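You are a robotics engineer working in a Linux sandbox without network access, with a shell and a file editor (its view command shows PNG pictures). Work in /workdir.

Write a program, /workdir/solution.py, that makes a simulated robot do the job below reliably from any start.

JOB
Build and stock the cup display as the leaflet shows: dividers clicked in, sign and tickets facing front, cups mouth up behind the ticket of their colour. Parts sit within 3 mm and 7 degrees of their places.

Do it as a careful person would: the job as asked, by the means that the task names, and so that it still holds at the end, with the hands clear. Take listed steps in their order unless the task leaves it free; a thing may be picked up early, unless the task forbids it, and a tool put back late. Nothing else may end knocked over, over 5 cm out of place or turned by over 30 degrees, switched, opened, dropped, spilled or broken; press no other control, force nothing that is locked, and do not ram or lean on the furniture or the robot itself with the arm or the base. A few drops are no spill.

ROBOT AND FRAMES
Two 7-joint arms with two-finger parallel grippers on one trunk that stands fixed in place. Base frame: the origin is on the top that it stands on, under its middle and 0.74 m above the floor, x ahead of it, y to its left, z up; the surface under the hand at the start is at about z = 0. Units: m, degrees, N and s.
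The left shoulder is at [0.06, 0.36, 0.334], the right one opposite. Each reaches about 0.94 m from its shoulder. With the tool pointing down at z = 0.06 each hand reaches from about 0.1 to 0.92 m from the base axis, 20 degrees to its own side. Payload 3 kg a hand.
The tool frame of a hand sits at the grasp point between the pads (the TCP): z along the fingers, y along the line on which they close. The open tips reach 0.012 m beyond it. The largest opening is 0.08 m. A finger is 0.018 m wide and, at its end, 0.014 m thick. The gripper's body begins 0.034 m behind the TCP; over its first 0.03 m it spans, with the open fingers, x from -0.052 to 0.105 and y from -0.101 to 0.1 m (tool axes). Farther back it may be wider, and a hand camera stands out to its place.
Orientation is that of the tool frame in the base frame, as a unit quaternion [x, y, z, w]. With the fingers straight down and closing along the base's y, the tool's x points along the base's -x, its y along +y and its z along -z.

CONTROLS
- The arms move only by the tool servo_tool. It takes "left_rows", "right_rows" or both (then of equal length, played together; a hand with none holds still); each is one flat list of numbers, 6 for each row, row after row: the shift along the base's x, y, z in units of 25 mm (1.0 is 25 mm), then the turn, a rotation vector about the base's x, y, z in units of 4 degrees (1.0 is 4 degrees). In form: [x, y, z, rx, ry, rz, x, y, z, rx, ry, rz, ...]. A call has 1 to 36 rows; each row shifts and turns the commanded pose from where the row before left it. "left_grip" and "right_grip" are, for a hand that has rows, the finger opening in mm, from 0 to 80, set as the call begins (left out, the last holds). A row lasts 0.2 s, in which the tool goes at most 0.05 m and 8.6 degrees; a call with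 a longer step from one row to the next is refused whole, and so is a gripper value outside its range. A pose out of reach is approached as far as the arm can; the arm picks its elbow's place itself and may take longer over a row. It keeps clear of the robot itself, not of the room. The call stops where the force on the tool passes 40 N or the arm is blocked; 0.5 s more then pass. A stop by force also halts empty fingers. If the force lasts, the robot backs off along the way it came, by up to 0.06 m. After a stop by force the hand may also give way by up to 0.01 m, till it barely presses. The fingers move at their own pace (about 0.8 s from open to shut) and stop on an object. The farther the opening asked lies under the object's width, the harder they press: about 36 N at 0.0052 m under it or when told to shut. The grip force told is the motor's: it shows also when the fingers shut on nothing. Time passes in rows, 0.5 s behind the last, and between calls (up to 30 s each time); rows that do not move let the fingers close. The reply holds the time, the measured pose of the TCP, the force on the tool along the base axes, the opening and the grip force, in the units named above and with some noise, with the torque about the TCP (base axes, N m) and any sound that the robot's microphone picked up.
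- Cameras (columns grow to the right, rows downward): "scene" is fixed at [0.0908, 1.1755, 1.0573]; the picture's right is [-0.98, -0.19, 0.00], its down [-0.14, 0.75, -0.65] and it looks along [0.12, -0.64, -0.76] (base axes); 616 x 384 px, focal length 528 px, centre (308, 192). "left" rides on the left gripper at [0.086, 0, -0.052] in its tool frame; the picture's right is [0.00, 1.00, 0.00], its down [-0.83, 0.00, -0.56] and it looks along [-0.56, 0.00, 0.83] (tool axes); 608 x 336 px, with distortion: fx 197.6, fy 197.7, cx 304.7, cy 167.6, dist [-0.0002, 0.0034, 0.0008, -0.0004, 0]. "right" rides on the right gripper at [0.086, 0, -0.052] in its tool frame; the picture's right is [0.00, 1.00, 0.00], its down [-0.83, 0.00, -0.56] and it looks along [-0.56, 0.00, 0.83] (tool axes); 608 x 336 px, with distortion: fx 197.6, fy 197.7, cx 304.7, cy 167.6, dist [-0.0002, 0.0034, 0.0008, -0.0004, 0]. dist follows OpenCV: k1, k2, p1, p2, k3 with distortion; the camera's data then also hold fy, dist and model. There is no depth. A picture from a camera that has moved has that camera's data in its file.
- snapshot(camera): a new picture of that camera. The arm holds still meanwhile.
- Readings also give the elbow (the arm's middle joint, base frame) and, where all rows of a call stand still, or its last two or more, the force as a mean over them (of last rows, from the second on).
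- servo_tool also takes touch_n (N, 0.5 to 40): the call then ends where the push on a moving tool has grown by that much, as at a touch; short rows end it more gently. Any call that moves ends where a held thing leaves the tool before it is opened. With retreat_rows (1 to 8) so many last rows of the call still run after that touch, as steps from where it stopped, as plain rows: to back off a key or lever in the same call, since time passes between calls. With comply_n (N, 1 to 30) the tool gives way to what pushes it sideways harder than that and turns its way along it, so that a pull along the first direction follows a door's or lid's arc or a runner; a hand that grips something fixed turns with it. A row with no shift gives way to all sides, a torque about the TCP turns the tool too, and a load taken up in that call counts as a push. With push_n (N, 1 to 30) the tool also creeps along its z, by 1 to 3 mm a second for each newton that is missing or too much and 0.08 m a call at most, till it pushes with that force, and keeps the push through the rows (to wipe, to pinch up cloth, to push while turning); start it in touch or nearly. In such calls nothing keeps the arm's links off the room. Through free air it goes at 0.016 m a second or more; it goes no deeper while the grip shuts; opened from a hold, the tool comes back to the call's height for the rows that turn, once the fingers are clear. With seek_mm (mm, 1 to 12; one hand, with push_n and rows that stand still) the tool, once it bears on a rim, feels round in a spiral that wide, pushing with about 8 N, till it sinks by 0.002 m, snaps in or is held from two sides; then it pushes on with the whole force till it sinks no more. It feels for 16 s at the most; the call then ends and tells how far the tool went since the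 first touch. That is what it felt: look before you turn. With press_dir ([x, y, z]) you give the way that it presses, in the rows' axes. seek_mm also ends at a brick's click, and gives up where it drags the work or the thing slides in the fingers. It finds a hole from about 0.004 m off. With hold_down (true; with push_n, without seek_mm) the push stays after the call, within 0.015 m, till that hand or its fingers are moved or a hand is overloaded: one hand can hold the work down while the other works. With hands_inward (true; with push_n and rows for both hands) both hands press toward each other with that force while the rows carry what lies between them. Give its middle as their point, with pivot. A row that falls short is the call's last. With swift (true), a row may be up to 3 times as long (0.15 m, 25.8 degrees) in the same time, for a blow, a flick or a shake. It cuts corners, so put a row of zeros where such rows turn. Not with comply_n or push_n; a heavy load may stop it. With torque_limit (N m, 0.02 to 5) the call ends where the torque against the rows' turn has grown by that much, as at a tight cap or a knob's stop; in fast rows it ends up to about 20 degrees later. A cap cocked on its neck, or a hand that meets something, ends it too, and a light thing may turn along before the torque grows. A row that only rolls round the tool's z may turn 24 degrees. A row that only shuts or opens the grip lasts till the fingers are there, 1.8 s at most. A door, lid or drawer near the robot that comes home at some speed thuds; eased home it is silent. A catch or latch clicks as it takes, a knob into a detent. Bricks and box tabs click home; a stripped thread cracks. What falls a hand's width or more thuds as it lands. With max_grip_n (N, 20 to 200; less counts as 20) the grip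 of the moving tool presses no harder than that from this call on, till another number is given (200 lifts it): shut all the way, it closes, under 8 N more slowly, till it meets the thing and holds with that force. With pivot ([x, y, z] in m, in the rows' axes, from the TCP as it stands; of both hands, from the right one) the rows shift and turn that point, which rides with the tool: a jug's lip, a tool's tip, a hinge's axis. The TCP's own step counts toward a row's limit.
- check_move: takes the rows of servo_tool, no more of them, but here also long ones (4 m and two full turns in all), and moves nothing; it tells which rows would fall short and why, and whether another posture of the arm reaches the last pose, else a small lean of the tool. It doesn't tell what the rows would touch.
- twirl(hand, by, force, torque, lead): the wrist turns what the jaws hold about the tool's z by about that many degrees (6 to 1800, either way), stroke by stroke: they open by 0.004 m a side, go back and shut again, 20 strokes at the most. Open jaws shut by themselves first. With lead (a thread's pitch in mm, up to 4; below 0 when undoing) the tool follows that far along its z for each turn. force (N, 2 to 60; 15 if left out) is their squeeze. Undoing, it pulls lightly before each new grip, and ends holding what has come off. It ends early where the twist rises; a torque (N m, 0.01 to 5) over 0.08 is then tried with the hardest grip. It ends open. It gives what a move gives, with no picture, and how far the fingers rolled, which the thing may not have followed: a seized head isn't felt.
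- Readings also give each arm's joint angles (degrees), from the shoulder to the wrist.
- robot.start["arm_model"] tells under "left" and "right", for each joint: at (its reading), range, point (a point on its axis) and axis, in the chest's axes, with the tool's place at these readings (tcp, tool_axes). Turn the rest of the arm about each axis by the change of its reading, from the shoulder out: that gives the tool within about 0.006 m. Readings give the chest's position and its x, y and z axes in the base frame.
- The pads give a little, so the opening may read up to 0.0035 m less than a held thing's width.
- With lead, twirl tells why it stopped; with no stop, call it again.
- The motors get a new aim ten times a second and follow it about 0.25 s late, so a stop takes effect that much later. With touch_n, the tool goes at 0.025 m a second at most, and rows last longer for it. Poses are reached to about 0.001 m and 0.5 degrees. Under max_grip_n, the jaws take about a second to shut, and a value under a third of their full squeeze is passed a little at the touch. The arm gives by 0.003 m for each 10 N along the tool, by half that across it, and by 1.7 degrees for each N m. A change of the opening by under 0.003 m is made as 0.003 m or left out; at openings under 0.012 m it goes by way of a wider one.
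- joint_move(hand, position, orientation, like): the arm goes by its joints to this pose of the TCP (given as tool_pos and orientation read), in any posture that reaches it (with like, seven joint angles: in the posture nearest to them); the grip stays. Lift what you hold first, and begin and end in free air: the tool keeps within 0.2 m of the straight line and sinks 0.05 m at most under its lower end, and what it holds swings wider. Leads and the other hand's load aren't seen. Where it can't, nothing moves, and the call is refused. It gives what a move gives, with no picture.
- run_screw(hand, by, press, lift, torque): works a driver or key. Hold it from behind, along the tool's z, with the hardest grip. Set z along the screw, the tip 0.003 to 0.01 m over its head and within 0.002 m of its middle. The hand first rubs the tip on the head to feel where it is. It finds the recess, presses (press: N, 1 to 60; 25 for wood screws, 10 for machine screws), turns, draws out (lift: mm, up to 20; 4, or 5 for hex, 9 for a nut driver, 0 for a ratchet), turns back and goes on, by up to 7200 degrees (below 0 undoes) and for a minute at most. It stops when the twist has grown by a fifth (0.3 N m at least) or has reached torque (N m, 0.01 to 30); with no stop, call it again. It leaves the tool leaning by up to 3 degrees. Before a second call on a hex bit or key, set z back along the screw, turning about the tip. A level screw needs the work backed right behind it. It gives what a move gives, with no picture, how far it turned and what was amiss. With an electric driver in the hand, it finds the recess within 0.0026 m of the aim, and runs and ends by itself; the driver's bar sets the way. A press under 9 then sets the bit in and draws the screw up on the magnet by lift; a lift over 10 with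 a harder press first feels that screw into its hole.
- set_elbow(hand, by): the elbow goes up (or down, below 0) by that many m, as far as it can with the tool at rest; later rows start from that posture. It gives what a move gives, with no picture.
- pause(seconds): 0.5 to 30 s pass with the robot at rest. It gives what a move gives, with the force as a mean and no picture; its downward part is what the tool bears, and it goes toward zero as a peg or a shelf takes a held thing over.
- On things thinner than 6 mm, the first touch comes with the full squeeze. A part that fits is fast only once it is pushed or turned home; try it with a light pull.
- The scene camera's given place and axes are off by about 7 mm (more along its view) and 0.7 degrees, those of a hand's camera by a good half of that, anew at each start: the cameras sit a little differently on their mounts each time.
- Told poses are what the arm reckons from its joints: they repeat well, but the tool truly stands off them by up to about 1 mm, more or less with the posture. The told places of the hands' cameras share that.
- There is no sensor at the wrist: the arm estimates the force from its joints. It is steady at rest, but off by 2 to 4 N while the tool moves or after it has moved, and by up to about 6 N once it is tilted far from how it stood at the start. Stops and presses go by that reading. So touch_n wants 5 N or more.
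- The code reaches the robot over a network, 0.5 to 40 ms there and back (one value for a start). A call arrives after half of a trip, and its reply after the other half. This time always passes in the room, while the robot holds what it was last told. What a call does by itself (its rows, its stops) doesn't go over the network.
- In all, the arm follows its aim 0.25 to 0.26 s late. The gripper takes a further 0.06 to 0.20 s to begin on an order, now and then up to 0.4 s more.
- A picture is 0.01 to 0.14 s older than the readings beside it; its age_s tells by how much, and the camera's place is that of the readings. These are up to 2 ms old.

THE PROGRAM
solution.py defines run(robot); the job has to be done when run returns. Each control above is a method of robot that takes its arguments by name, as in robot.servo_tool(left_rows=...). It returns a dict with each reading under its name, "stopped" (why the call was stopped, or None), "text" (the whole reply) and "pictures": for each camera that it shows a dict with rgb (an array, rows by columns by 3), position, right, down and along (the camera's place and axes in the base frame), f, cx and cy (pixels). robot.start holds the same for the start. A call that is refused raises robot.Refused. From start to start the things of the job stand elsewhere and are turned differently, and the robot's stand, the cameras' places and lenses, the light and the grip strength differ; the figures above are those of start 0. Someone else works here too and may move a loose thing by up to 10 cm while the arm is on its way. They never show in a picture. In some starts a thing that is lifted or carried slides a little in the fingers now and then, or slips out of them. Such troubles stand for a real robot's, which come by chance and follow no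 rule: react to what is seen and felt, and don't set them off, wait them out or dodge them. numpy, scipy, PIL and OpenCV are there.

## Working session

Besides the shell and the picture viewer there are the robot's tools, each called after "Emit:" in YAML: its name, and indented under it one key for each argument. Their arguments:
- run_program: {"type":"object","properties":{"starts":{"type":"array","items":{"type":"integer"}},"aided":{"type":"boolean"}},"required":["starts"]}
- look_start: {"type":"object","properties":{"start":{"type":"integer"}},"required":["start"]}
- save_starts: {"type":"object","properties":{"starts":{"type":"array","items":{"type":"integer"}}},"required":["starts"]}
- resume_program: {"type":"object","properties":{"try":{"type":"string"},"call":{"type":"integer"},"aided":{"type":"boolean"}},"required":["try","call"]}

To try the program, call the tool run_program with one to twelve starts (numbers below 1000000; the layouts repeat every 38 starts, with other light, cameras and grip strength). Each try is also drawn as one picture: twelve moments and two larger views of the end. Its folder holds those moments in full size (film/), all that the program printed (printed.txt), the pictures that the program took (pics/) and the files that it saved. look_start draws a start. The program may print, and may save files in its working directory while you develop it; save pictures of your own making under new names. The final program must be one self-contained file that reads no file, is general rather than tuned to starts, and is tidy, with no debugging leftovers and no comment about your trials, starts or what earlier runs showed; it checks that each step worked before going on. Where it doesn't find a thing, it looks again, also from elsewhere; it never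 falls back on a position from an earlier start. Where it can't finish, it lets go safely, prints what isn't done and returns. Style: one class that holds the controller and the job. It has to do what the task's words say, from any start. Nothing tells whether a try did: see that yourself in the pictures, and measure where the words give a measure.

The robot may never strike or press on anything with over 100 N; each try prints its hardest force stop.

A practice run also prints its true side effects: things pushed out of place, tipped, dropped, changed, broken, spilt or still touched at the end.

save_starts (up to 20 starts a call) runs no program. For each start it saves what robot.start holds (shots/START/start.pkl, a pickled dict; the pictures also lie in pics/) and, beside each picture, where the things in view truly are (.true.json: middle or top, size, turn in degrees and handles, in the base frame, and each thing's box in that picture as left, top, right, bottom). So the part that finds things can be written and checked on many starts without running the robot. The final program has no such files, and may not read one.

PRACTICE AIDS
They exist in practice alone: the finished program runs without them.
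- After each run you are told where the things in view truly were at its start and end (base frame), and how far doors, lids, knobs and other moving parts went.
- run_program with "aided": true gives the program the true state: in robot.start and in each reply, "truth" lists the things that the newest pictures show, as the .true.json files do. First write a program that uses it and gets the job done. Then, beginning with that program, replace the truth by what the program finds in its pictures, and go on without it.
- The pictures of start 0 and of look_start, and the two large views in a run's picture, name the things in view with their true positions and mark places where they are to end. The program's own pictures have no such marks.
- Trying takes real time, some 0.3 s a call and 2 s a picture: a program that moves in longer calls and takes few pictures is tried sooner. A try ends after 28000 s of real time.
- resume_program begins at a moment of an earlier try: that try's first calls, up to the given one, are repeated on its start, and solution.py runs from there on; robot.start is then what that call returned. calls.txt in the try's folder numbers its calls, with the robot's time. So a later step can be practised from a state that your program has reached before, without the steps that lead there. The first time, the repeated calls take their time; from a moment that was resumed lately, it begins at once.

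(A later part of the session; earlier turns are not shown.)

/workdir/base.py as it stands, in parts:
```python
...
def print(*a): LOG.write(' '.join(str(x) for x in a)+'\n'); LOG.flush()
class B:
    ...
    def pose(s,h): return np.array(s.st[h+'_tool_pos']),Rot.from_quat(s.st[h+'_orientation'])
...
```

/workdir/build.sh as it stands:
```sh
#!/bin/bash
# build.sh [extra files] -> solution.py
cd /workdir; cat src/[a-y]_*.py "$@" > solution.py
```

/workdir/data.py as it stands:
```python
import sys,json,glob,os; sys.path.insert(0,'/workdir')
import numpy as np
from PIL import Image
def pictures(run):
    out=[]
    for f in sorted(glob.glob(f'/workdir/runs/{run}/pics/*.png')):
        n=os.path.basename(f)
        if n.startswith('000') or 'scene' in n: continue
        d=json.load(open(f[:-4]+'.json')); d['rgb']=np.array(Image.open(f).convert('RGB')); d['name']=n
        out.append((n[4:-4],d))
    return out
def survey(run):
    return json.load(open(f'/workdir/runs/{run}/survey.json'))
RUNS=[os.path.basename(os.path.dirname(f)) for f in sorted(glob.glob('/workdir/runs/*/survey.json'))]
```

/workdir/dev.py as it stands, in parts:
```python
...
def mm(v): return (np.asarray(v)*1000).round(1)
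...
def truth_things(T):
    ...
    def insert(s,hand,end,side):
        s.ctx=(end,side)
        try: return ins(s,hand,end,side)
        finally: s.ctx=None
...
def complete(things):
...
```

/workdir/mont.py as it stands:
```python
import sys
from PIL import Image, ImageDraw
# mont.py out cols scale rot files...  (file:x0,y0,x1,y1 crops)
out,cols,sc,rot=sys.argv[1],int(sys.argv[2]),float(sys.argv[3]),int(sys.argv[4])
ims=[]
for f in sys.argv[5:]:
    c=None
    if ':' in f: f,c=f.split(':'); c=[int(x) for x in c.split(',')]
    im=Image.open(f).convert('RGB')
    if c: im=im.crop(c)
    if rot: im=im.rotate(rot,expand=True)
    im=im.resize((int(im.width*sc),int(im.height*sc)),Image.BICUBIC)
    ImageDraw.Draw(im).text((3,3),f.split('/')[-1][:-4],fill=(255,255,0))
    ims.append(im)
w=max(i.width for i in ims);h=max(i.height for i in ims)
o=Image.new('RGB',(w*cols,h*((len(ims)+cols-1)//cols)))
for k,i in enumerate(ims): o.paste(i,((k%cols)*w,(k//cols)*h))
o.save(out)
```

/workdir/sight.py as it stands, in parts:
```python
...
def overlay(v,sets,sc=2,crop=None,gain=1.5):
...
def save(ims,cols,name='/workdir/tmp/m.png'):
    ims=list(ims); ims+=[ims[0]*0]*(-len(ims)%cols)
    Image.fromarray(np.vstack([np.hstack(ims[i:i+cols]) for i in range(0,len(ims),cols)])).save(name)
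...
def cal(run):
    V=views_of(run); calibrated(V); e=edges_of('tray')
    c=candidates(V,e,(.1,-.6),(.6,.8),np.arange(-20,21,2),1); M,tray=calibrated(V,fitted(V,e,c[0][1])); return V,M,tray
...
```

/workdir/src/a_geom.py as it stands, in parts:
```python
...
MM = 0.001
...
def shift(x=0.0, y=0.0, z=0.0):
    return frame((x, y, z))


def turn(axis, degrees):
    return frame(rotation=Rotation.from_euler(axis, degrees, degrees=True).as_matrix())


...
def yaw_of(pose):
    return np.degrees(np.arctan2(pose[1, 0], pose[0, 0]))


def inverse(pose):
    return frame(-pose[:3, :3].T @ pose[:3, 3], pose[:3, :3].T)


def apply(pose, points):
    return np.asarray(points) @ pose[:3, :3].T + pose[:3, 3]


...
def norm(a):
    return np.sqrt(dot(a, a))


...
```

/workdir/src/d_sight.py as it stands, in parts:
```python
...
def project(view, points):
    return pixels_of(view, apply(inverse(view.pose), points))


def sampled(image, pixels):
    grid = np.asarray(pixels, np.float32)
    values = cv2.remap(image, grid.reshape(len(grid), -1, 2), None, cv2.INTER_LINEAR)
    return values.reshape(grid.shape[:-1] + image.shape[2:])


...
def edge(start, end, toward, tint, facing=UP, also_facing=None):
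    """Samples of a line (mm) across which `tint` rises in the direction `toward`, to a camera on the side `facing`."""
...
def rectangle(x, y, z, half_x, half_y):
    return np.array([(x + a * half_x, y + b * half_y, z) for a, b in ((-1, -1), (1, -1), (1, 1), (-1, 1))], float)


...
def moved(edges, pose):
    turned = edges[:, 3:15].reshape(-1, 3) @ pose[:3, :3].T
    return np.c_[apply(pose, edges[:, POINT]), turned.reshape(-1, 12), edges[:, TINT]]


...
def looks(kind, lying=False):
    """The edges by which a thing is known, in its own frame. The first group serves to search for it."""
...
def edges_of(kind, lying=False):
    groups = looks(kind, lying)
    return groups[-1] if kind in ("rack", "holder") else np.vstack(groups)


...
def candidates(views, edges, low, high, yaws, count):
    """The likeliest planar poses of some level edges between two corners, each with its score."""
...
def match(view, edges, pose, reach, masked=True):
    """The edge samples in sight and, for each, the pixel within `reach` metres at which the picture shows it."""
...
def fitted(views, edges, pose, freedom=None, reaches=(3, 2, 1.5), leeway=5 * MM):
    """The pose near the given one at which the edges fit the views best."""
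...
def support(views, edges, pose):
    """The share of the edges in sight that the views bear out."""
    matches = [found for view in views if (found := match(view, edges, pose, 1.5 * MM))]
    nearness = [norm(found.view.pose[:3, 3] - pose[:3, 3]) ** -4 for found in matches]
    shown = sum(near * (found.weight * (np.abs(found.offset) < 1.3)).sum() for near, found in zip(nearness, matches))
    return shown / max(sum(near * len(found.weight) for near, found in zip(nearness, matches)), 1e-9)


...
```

View /workdir/tmp/m.png

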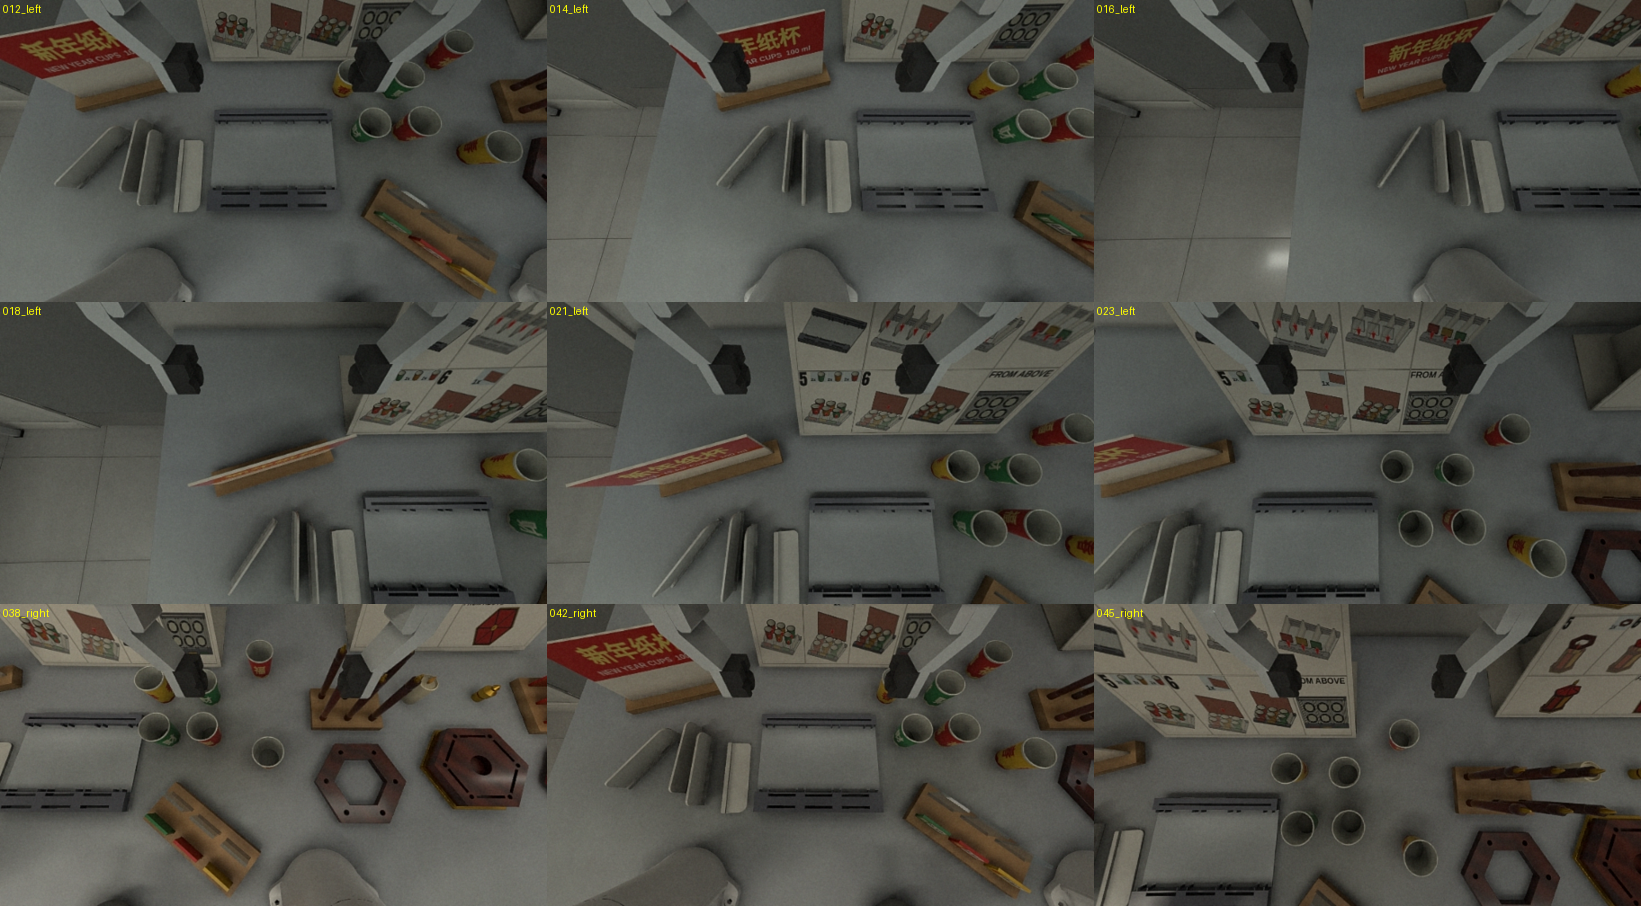

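```bash
cd /workdir && cat > tmp/t9.py <<'EOF'
import sys,time; sys.path.insert(0,'/workdir')
from sight import *
REST={('cup',0):(shift(z=.03),[0]),('divider',0):(shift(z=.023),np.arange(0,180,2)),('divider',1):(shift(z=.004)@turn('x',96),np.arange(0,360,3)),
      ('sign',0):(shift(z=.08)@turn('x',2),np.arange(0,360,2)),('rack',0):(np.eye(4),np.arange(0,180,2))}
for run in RUNS[:int(sys.argv[2]) if len(sys.argv)>2 else 9]:
    V,M,tray=cal(run); T=truth_things(survey(run)['truth']); T=complete(T)
    for (kind,lying),(rest,yaws) in REST.items():
        if kind not in sys.argv[1]: continue
        t=time.time()
        C=candidates(V,moved(looks(kind,lying)[0],rest),(.05,-.6),(.65,.9),yaws,{'cup':9,'divider':3 if lying else 9}.get(kind,4))
        out=[]
        for sc,p in C:
            e=edges_of(kind,lying); p=fitted(V,e,p@rest,reaches=(4,3,2,1.5)); su=support(V,e,p)
            d=min(norm(o.pose[:2,3]-p[:2,3]) for o in T if o.kind==kind)
            out.append(f"{sc:.2f}/{su:.2f}/{d*1000:.0f}")
        print(run[-3:],kind,lying,' '.join(out),'%.1fs'%(time.time()-t))
EOF
./build.sh dev.py; python3 tmp/t9.py cup,divider,sign,rack
```

```text
rt1 cup 0 0.81/0.92/1 0.76/0.88/1 0.76/0.94/0 0.74/0.90/1 0.71/0.87/1 0.68/0.87/1 0.14/0.14/192 0.14/0.13/211 0.14/0.22/215 0.6s
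rt1 divider 0 0.94/0.74/81 0.92/0.73/2 0.82/0.58/6 0.54/0.35/174 0.54/0.31/171 0.53/0.29/170 0.52/0.34/183 0.52/0.29/158 0.52/0.26/159 1.3s
rt1 divider 1 0.88/0.74/1 0.69/0.31/462 0.68/0.32/472 1.6s
rt1 sign 0 0.31/0.28/5 0.23/0.12/24 0.23/0.12/39 0.21/0.12/905 2.1s
rt1 rack 0 0.50/0.83/2 0.33/0.47/379 0.28/0.15/336 0.25/0.37/66 0.9s
t11 cup 0 0.81/0.92/1 0.80/0.90/0 0.79/0.86/1 0.73/0.82/1 0.71/0.79/0 0.69/0.93/1 0.16/0.28/176 0.14/0.29/131 0.14/0.31/138 0.6s
t11 divider 0 0.93/0.69/1 0.90/0.71/1 0.88/0.73/1 0.87/0.69/0 0.52/0.33/198 0.51/0.34/201 0.51/0.39/210 0.51/0.31/204 0.50/0.36/393 1.0s
t11 divider 1 0.68/0.33/322 0.68/0.30/336 0.66/0.28/350 1.6s
t11 sign 0 0.58/0.39/2 0.32/0.00/23 0.30/0.00/16 0.29/0.00/24 2.2s
t11 rack 0 0.48/0.73/1 0.30/0.45/542 0.27/0.28/494 0.26/0.41/54 1.0s
rt2 cup 0 0.81/0.91/1 0.81/0.89/2 0.75/0.81/1 0.74/0.90/2 0.72/0.86/2 0.72/0.85/1 0.14/0.21/53 0.13/0.23/456 0.13/0.27/412 0.5s
rt2 divider 0 0.95/0.73/1 0.94/0.73/2 0.91/0.70/2 0.90/0.74/69 0.53/0.48/473 0.47/0.39/499 0.44/0.35/515 0.42/0.28/225 0.39/0.27/226 0.8s
rt2 divider 1 0.75/0.33/407 0.74/0.29/431 0.73/0.30/449 1.3s
rt2 sign 0 0.28/0.15/5 0.28/0.17/15 0.27/0.13/17 0.25/0.13/33 1.9s
rt2 rack 0 0.61/0.88/1 0.40/0.49/29 0.31/0.41/425 0.28/0.43/591 0.8s
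rt3 cup 0 0.81/0.86/2 0.81/0.90/2 0.80/0.94/1 0.78/0.87/1 0.76/0.87/1 0.65/0.69/1 0.14/0.25/55 0.13/0.25/54 0.13/0.30/128 0.5s
rt3 divider 0 0.92/0.76/1 0.92/0.73/77 0.88/0.73/2 0.43/0.32/146 0.40/0.34/192 0.39/0.41/472 0.38/0.32/498 0.38/0.30/195 0.37/0.26/166 0.9s
rt3 divider 1 0.86/0.77/1 0.69/0.48/12 0.52/0.24/468 1.4s
rt3 sign 0 0.50/0.36/1 0.19/0.12/838 0.19/0.11/822 0.18/0.06/845 2.0s
rt3 rack 0 0.51/0.80/2 0.29/0.36/410 0.28/0.35/415 0.27/0.28/366 0.9s
rt7 cup 0 0.81/0.85/0 0.77/0.87/0 0.76/0.82/0 0.72/0.83/0 0.72/0.82/1 0.66/0.84/0 0.14/0.28/407 0.13/0.27/133 0.13/0.16/280 0.5s
rt7 divider 0 0.90/0.78/0 0.89/0.67/1 0.88/0.72/1 0.87/0.71/1 0.81/0.52/13 0.79/0.49/20 0.79/0.46/19 0.73/0.46/27 0.59/0.50/461 0.9s
rt7 divider 1 0.64/0.25/445 0.63/0.25/454 0.63/0.26/468 1.4s
rt7 sign 0 0.45/0.36/3 0.21/0.07/508 0.20/0.08/54 0.20/0.02/710 2.1s
rt7 rack 0 0.56/0.82/1 0.30/0.33/381 0.29/0.24/335 0.27/0.39/518 0.9s
rt8 cup 0 0.82/0.94/2 0.79/0.86/2 0.76/0.82/2 0.76/0.91/1 0.73/0.91/1 0.72/0.86/1 0.14/0.23/55 0.14/0.12/141 0.14/0.26/98 0.4s
rt8 divider 0 0.94/0.61/8 0.93/0.73/2 0.89/0.71/1 0.84/0.69/60 0.83/0.69/60 0.39/0.35/472 0.38/0.17/161 0.38/0.14/271 0.38/0.13/281 0.7s
rt8 divider 1 0.62/0.29/497 0.59/0.27/472 0.57/0.44/403 1.2s
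rt8 sign 0 0.31/0.12/15 0.31/0.11/33 0.29/0.11/22 0.21/0.01/616 1.8s
rt8 rack 0 0.56/0.83/1 0.31/0.49/402 0.29/0.38/629 0.28/0.31/405 0.8s
```

```bash
cd /workdir && cat > tmp/t10.py <<'EOF'
import sys,time; sys.path.insert(0,'/workdir')
from sight import *
ims=[]
for run in RUNS:
    V,M,tray=cal(run); T=truth_things(survey(run)['truth'])
    s=next(t for t in T if t.kind=='sign'); P=s.pose@turn('x',s.raw[1]); e=edges_of('sign')
    print(run,mm(s.pose[:3,3]),s.raw,round(support(V,e,P),2),end=' ')
    F=np.eye(6)[:,[0,1,3,5]]*[1,1,10,10]
    Q=fitted(V,e,P,F,(4,3,2,1.5)); d=inverse(P)@Q; print(mm(d[:3,3]),Rotation.from_matrix(d[:3,:3]).as_rotvec(degrees=True).round(1),round(support(V,e,Q),2))
    vs=sorted((v for v in V if match(v,e,P,.002)),key=lambda v:-len(match(v,e,P,.002).points))[:2]
    if run[-2:] in('t2','t8','t3'): ims+=[overlay(v,[(e,P)],2.5 and 3,(260,140)) for v in vs]
save(ims,2)
EOF
python3 tmp/t10.py
```

```text
029_start1 [429. 627.  80.] (-78.0, 2) 0.2 [ 1.5 -1.3  0. ] [-4.6  0.   0. ] 0.69
029_start11 [482. 486.  80.] (-83.0, 2) 0.36 [ 1.3 -2.2  0. ] [-5.6  0.  -0. ] 0.78
029_start2 [434. 598.  80.] (-97.0, 2) 0.24 [ 0.6 -1.4  0. ] [-6.2  0.   0.2] 0.84
029_start3 [454. 430.  80.] (-74.0, 2) 0.39 [ 0.3 -1.6  0. ] [-5.3  0.   0.3] 0.73
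029_start7 [466. 223.  80.] (-98.0, 2) 0.2 [ 2.  -2.5  0. ] [-5.3  0.  -0.1] 0.71
029_start8 [418. 728.  80.] (-78.0, 2) 0.18 [ 1.5 -1.8  0. ] [-5.4  0.  -0.1] 0.64
```

View /workdir/tmp/m.png

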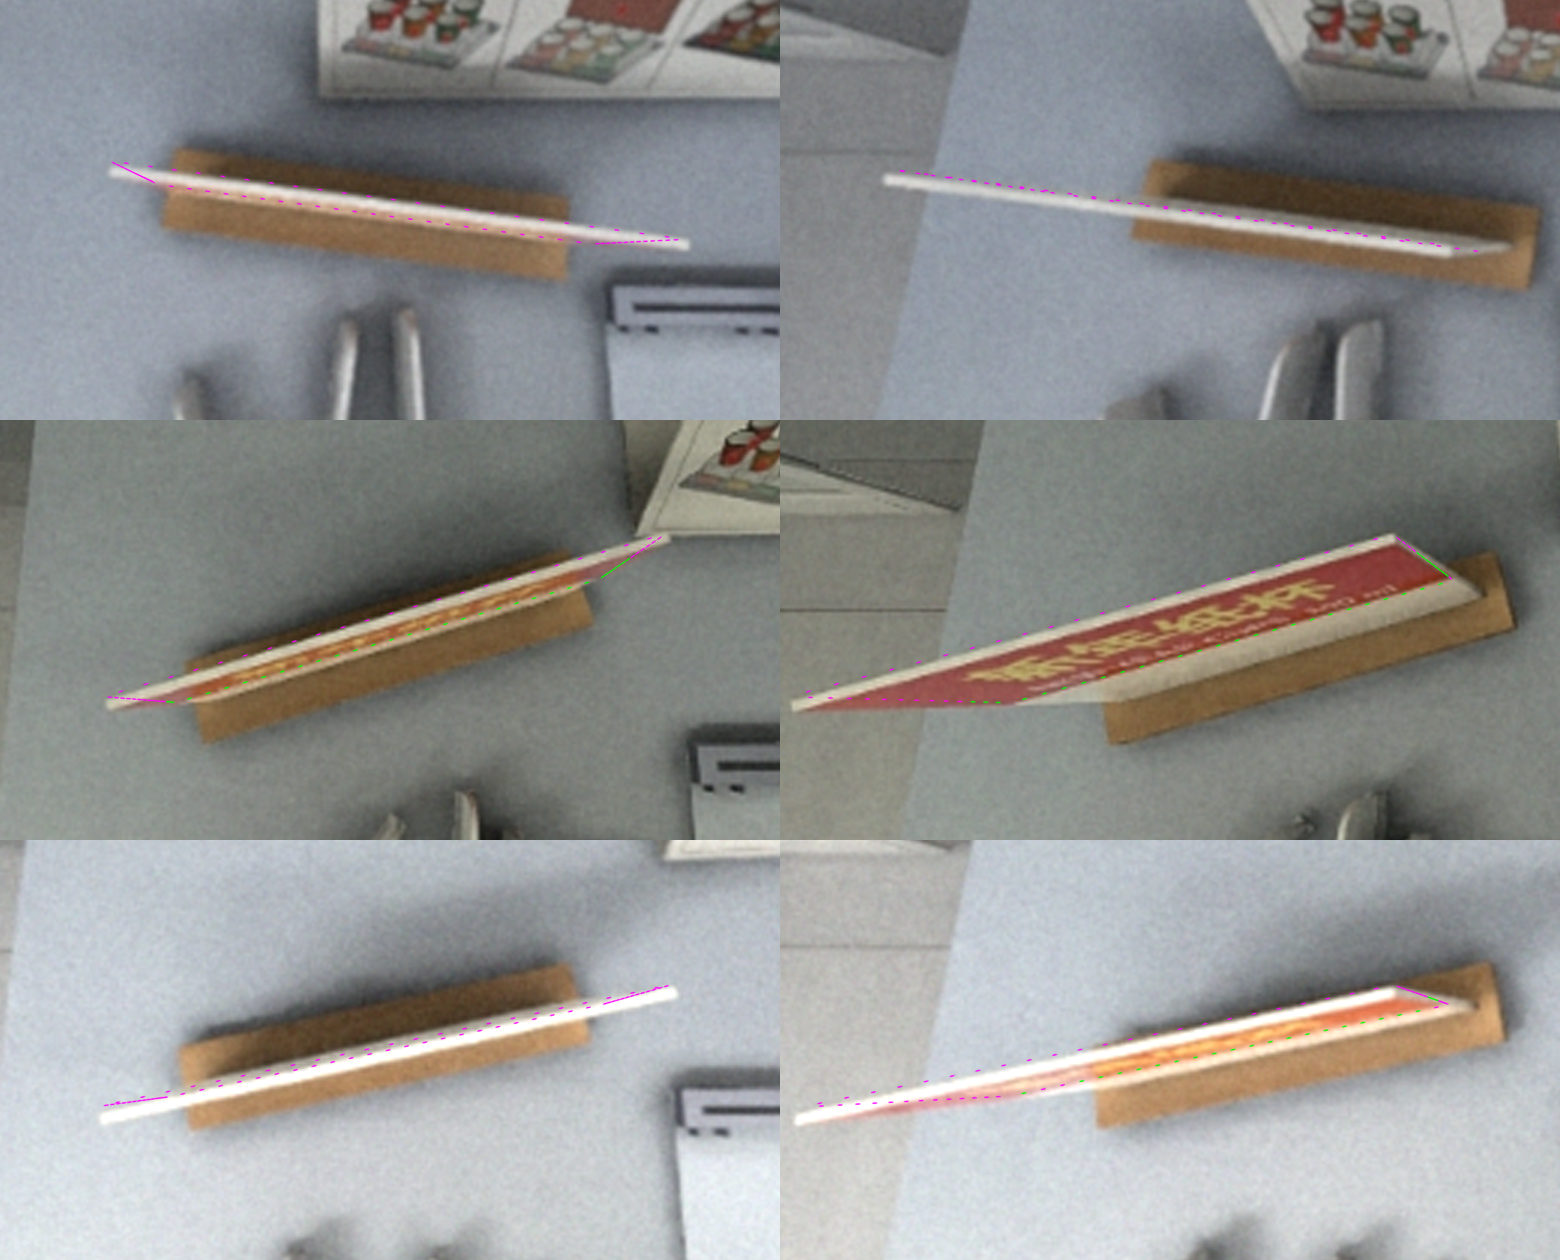

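```bash
cd /workdir && ls runs/026_start6/pics/*.png | xargs -n1 basename | tr '\n' ' '; grep -v '^    ' runs/026_start6/log.txt | cut -c1-130 | head -70
```

```text
000_left.png 000_right.png 000_scene.png 005_left.png 008_right.png 011_right.png 016_left.png 026_left.png 042_left.png 050_right.png 060_right.png 077_right.png 081_right.png 104_left.png 118_left.png 122_left.png 134_left.png 144_left.png 156_left.png 159_left.png 170_left.png 174_right.png 176_right.png 182_left.png 195_left.png 206_left.png 210_left.png 220_left.png 231_left.png 235_left.png 263_left.png 274_left.png 278_left.png 292_left.png 303_left.png 307_left.png 318_left.png 330_left.png 333_left.png 352_left.png 355_right.png 357_right.png 363_left.png 382_left.png 385_right.png 387_right.png 392_left.png 411_left.png 414_right.png 416_right.png 421_left.png 434_left.png 442_left.png 453_left.png tray -0.07 things 19
dividers 3
[11s 19r] divider  [284.  85.] l w4 lean0 at[25,0,14] op20 to [ 302. -175.] side1 c1.1
  held [-0.2 -0.1 -0.5] (-90.0, 6) tilt 6 w 3.6 
  placed [1. 0. 0.] (-90.0, 0) 
[50s 91r] divider  [301. 214.] r w4 lean0 at[25,0,14] op20 to [ 302. -105.] side1 c1.1
  held [-0.2  0.  -0.1] (-90.0, 7) tilt 7 w 3.6 
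  placed [1. 0. 0.] (-90.0, 0) 
[91s 167r] divider  [307. 152.] r w46 lean96 at[-45,9,-1] op60 -> w4 lean0 at[25,0,14] op20 to [302. -35.] side1 c0.8
  held [ 0.1  0.  -0.5] (90.0, 6) tilt 6 w 3.6 
  placed [1. 0. 0.] (90.0, 0) 
[173s 296r] stop  [ 256.8 -264.4] l w5 lean0 at[0,0,18] op21 to [226.   0.] side-1 c0.7
  held [ 0.3  0.1 -0.2] (-90.0, 7) tilt 7 w 4.3 
  placed [ 1. -1.  0.] (-90.0, 0) 
[203s 357r] stop  [ 254.8 -332.4] l w5 lean12 at[12,0,18] op21 to [226. -70.] side-1 c2.5
  ! l [ 255.  -320.6  105.8] e [0. 0. 0.] [0. 0. 0.] F [ 0  1 -1] w 21.6  ['left hand out of reach, approached as far as the arm c
  RECOVER RuntimeError: the left hand missed a stop
   moved ticket [-1.8  1.4  0. ]
   moved ticket [-1.8  1.4  0. ]
[229s 391r] stop  [ 253. -332.] l w5 lean24 at[12,0,18] op21 to [226. -70.] side1 c2.8
  held [-0.1  0.5 -0. ] (90.0, 6) tilt 7 w 4.3 
  placed [ 1. -1.  0.] (90.0, 0) 
[276s 469r] stop  [ 250. -400.] l w52 lean10 at[0,4,24] op64 to [ 226. -140.] side-1 c2.3
  held [0.3 0.7 0.1] (-90.0, 7) tilt 7 w 51.1 
  placed [ 1. -1.  0.] (-90.0, 0) 
[312s 545r] ticket green [ 208. -263.] l w52 lean0 at[0,0,17] op54 to [ 204. -140.] side1 c2.0
  ! l [ 208.2 -263.2   53.2] e [0. 0. 0.] [0. 0. 0.] F [0 1 1] w 55.4 stopped in row 5 (left hand): the force on the tool changed 
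  ! l [ 208.1 -264.7   53.2] e [0. 0. 0.] [0. 0. 0.] F [ 0  0 -1] w 55.4 stopped in row 5 (left hand): the force on the tool chang
  ! l [ 207.7 -261.6   52.9] e [0. 0. 0.] [0. 0. 0.] F [1 1 0] w 55.4 stopped in row 4 (left hand): the force on the tool changed 
  ! l [ 208.5 -265.6   53.4] e [0. 0. 0.] [0. 0. 0.] F [ 0 -1  1] w 55.4 stopped in row 5 (left hand): the force on the tool chang
  ! l [ 207.5 -260.1   53.3] e [0. 0. 0.] [0. 0. 0.] F [0 1 1] w 55.4 stopped in row 5 (left hand): the force on the tool changed 
  ! l [ 208.6 -263.8   53.4] e [0. 0. 0.] [0. 0. 0.] F [0 0 0] w 55.4 stopped in row 4 (left hand): the force on the tool changed 
  held [ 0.  -1.   0.7] (-90.0, 6) tilt 6 w 51.1 
  placed [1. 0. 0.] (-90.0, 0) 
[365s 627r] ticket yellow [ 202. -398.] l w52 lean20 at[0,0,17] op54 to [204. -70.] side1 c3.0
  ! l [ 202.  -398.5   54.8] e [0. 0. 0.] [0. 0. 0.] F [2 2 1] w 55.4 stopped in row 4 (left hand): the force on the tool changed 
  held [-0.2  0.4  0.2] (-90.0, 7) tilt 7 w 51.1 
  placed [ 1. -1.  0.] (-90.0, 0) 
[407s 701r] ticket red [ 205. -330.] l w52 lean10 at[0,-4,17] op64 to [204.   0.] side1 c3.2
  held [-0.4  1.2 -3.9] (-90.0, 6) tilt 6 w 51.1 SLID
  placed [1. 0. 0.] (-90.0, 0) 
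[455s 790r] cup red [ 350. -340.] l w58 lean0 at[0,0,30] op72 to [267.   0.] side0 c1.1
  ! l [ 349.7 -340.4   60.9] e [-0.3 -0.4  0.9] [ 0.1  0.2 -0.1] F [-1 -1  2] w 39.6  ['heard: crack']
  RECOVER RuntimeError: the left hand missed a cup
[491s 830r] cup red [ 350. -341.] l w58 leannan at[0,0,30] op72 to [267.   0.] side0 c1.5
  RECOVER RuntimeError: the left hand missed a cup
[530s 882r] cup red [ 350. -342.] l w58 leannan at[0,0,30] op72 to [267.   0.] side0 c1.5
  RECOVER RuntimeError: the left hand missed a cup
[568s 915r] cup red [ 350. -342.] l w58 leannan at[0,0,30] op72 to [267.   0.] side0 c1.5
GIVE UP cup the left hand missed a cup
[588s 928r] sign  [462. 217.] l w4 lean0 at[70,0,60] op20 to [383. -70.] side1 c1.0
  held [ 0.5 -0.3 -0.1] (-90.0, 4) tilt 5 w 3.6 
  placed [-1.  1.  0.] (-90.0, 2) 
end 626.6 961
```

```bash
cd /workdir && P=runs/026_start6/pics; python3 mont.py tmp/m.png 3 1.6 180 $(for n in 026_left 042_left 118_left 134_left 144_left 156_left 220_left 231_left 235_left 274_left 318_left 330_left; do echo $P/$n.png:134,50,474,290; done)
```

```text
(no output)
```

View /workdir/tmp/m.png

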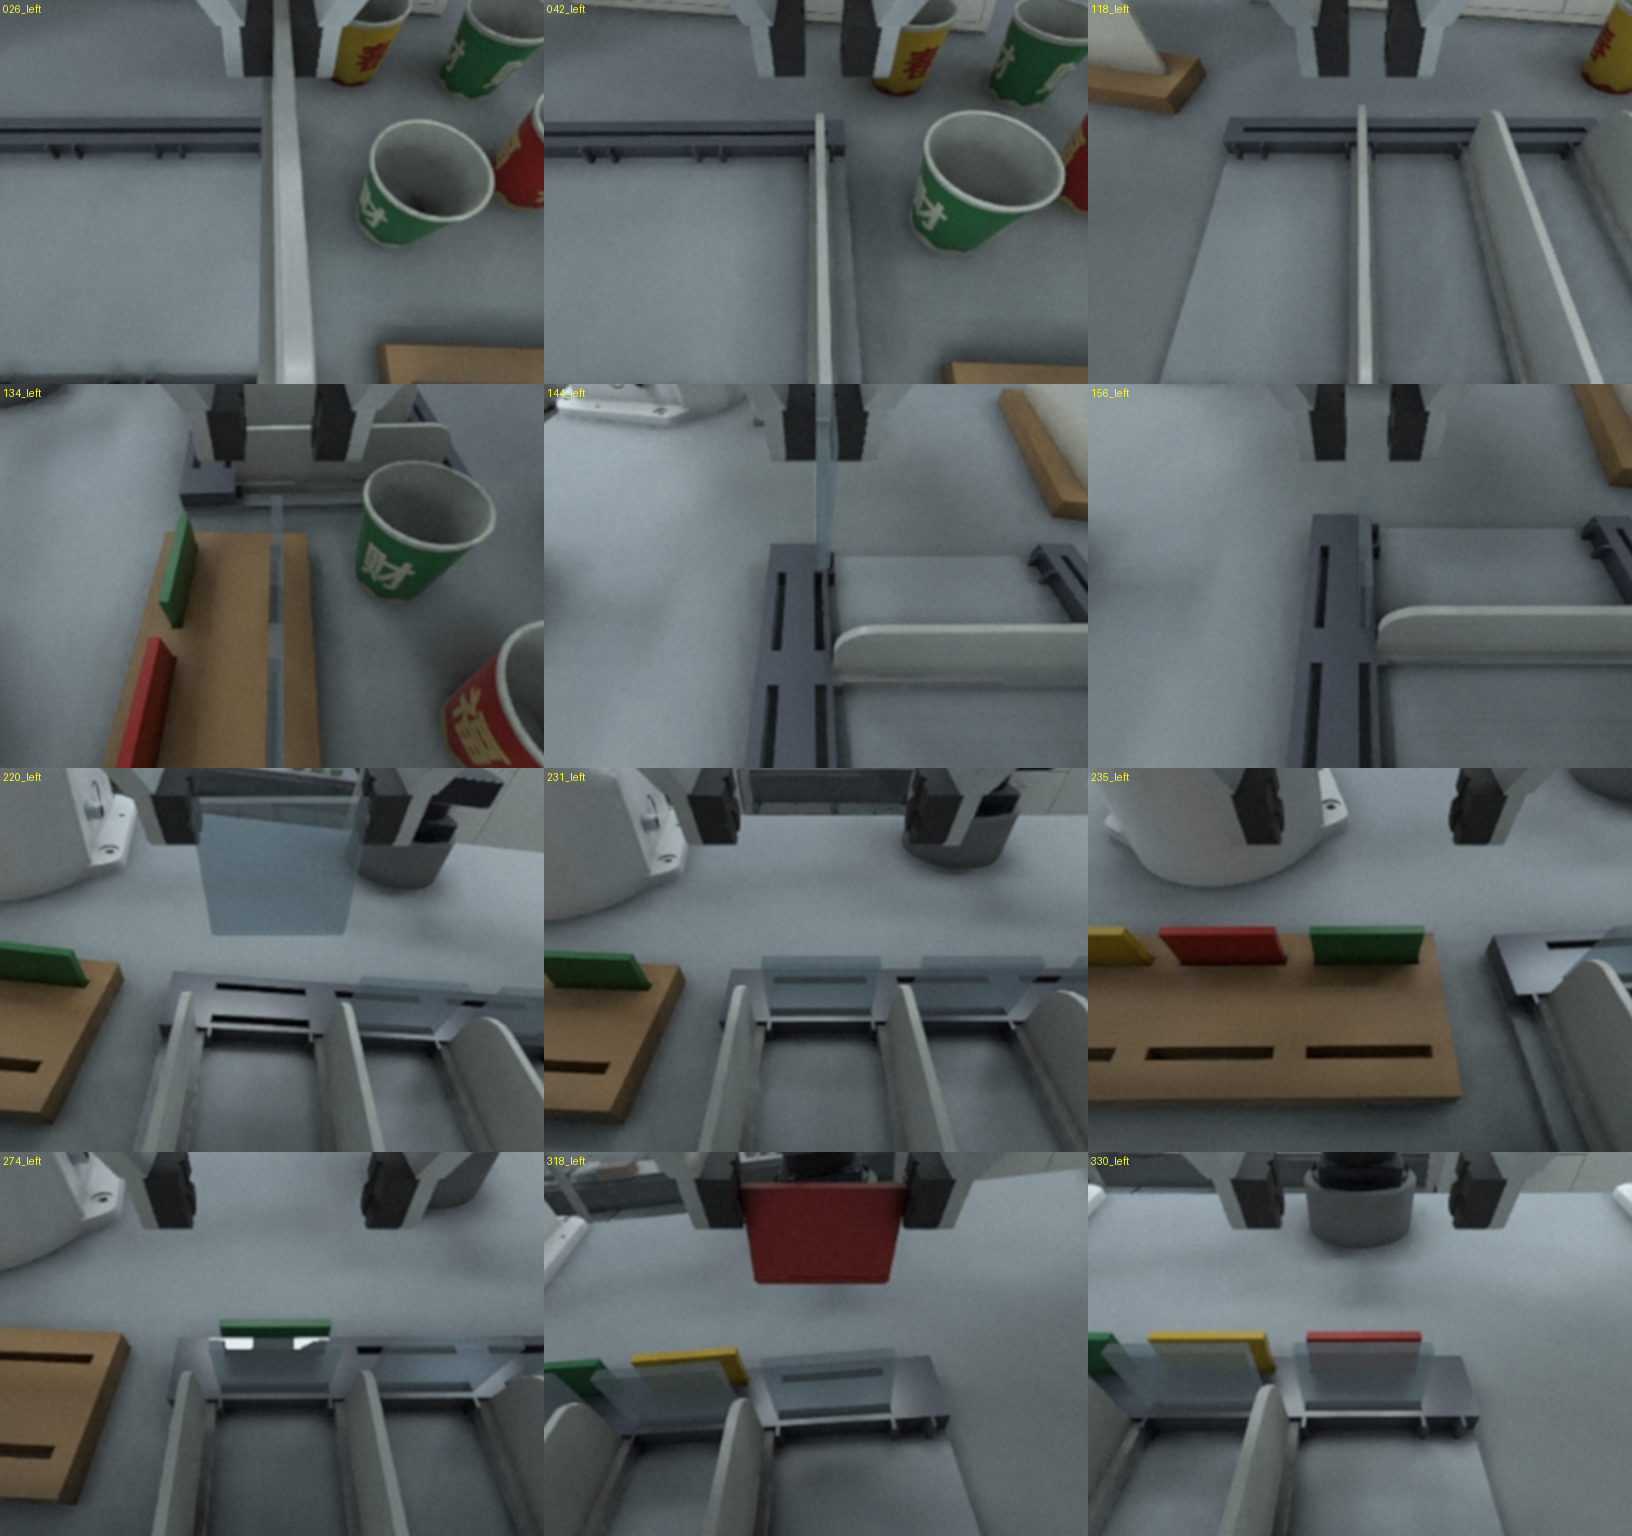

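```bash
cd /workdir && cat > tmp/t8.py <<'EOF'
import sys; sys.path.insert(0,'/workdir')
from sight import *
ims=[]
PAPER=np.array([0.3,1,-0.3])/.05
for run in RUNS:
    V,M,tray=cal(run)
    e=edge((-205,0,6),(205,0,6),-Y,PAPER)
    e=np.vstack([e]+[edge((210*s,-3,10),(210*s,-30,10),-s*X,PAPER) for s in (1,-1)])
    c=candidates(V,e,(.4,-.7),(.7,.8),np.arange(60,121,1.5),3)
    print(run,mm(tray[1,3]),[(round(float(a),2),mm(p[:2,3]).tolist(),round(yaw_of(p))) for a,p in c])
    if run in('029_start3','029_start7'):
        P=c[0][1]@shift(z=.006)@turn('x',36)@shift(z=.148)
        vs=sorted(V,key=lambda v:norm(v.pose[:2,3]-P[:2,3]))[:3]
        for v in vs:
                b,a=np.meshgrid(np.arange(220,-190,-1.),np.arange(260,-260,-1.),indexing='ij')
                im=np.clip(sampled(v.rgb.astype(np.float32),project(v,apply(P,np.dstack([a,0*a,b])*MM)))*1.6,0,255).astype(np.uint8).copy()
                cv2.rectangle(im,(50,72),(470,368),(255,0,0)); ims.append(im)
save(ims,3)
EOF
python3 tmp/t8.py
```

```text
029_start1 331.3 [(0.69, [516.0, 432.0], 87), (0.6, [512.0, 356.0], 87), (0.59, [518.0, 454.0], 87)]
029_start11 229.9 [(0.75, [572.0, 206.0], 92), (0.6, [574.0, 158.0], 92), (0.58, [572.0, 190.0], 92)]
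029_start2 329.0 [(0.68, [512.0, 416.0], 90), (0.54, [512.0, 366.0], 90), (0.54, [512.0, 338.0], 90)]
029_start3 128.7 [(0.76, [526.0, 62.0], 90), (0.58, [526.0, 24.0], 90), (0.57, [526.0, 10.0], 90)]
029_start7 30.3 [(0.75, [562.0, 124.0], 84), (0.48, [558.0, 92.0], 84), (0.48, [564.0, 146.0], 84)]
029_start8 430.4 [(0.76, [548.0, 334.0], 93), (0.57, [546.0, 384.0], 93), (0.55, [546.0, 370.0], 93)]
```

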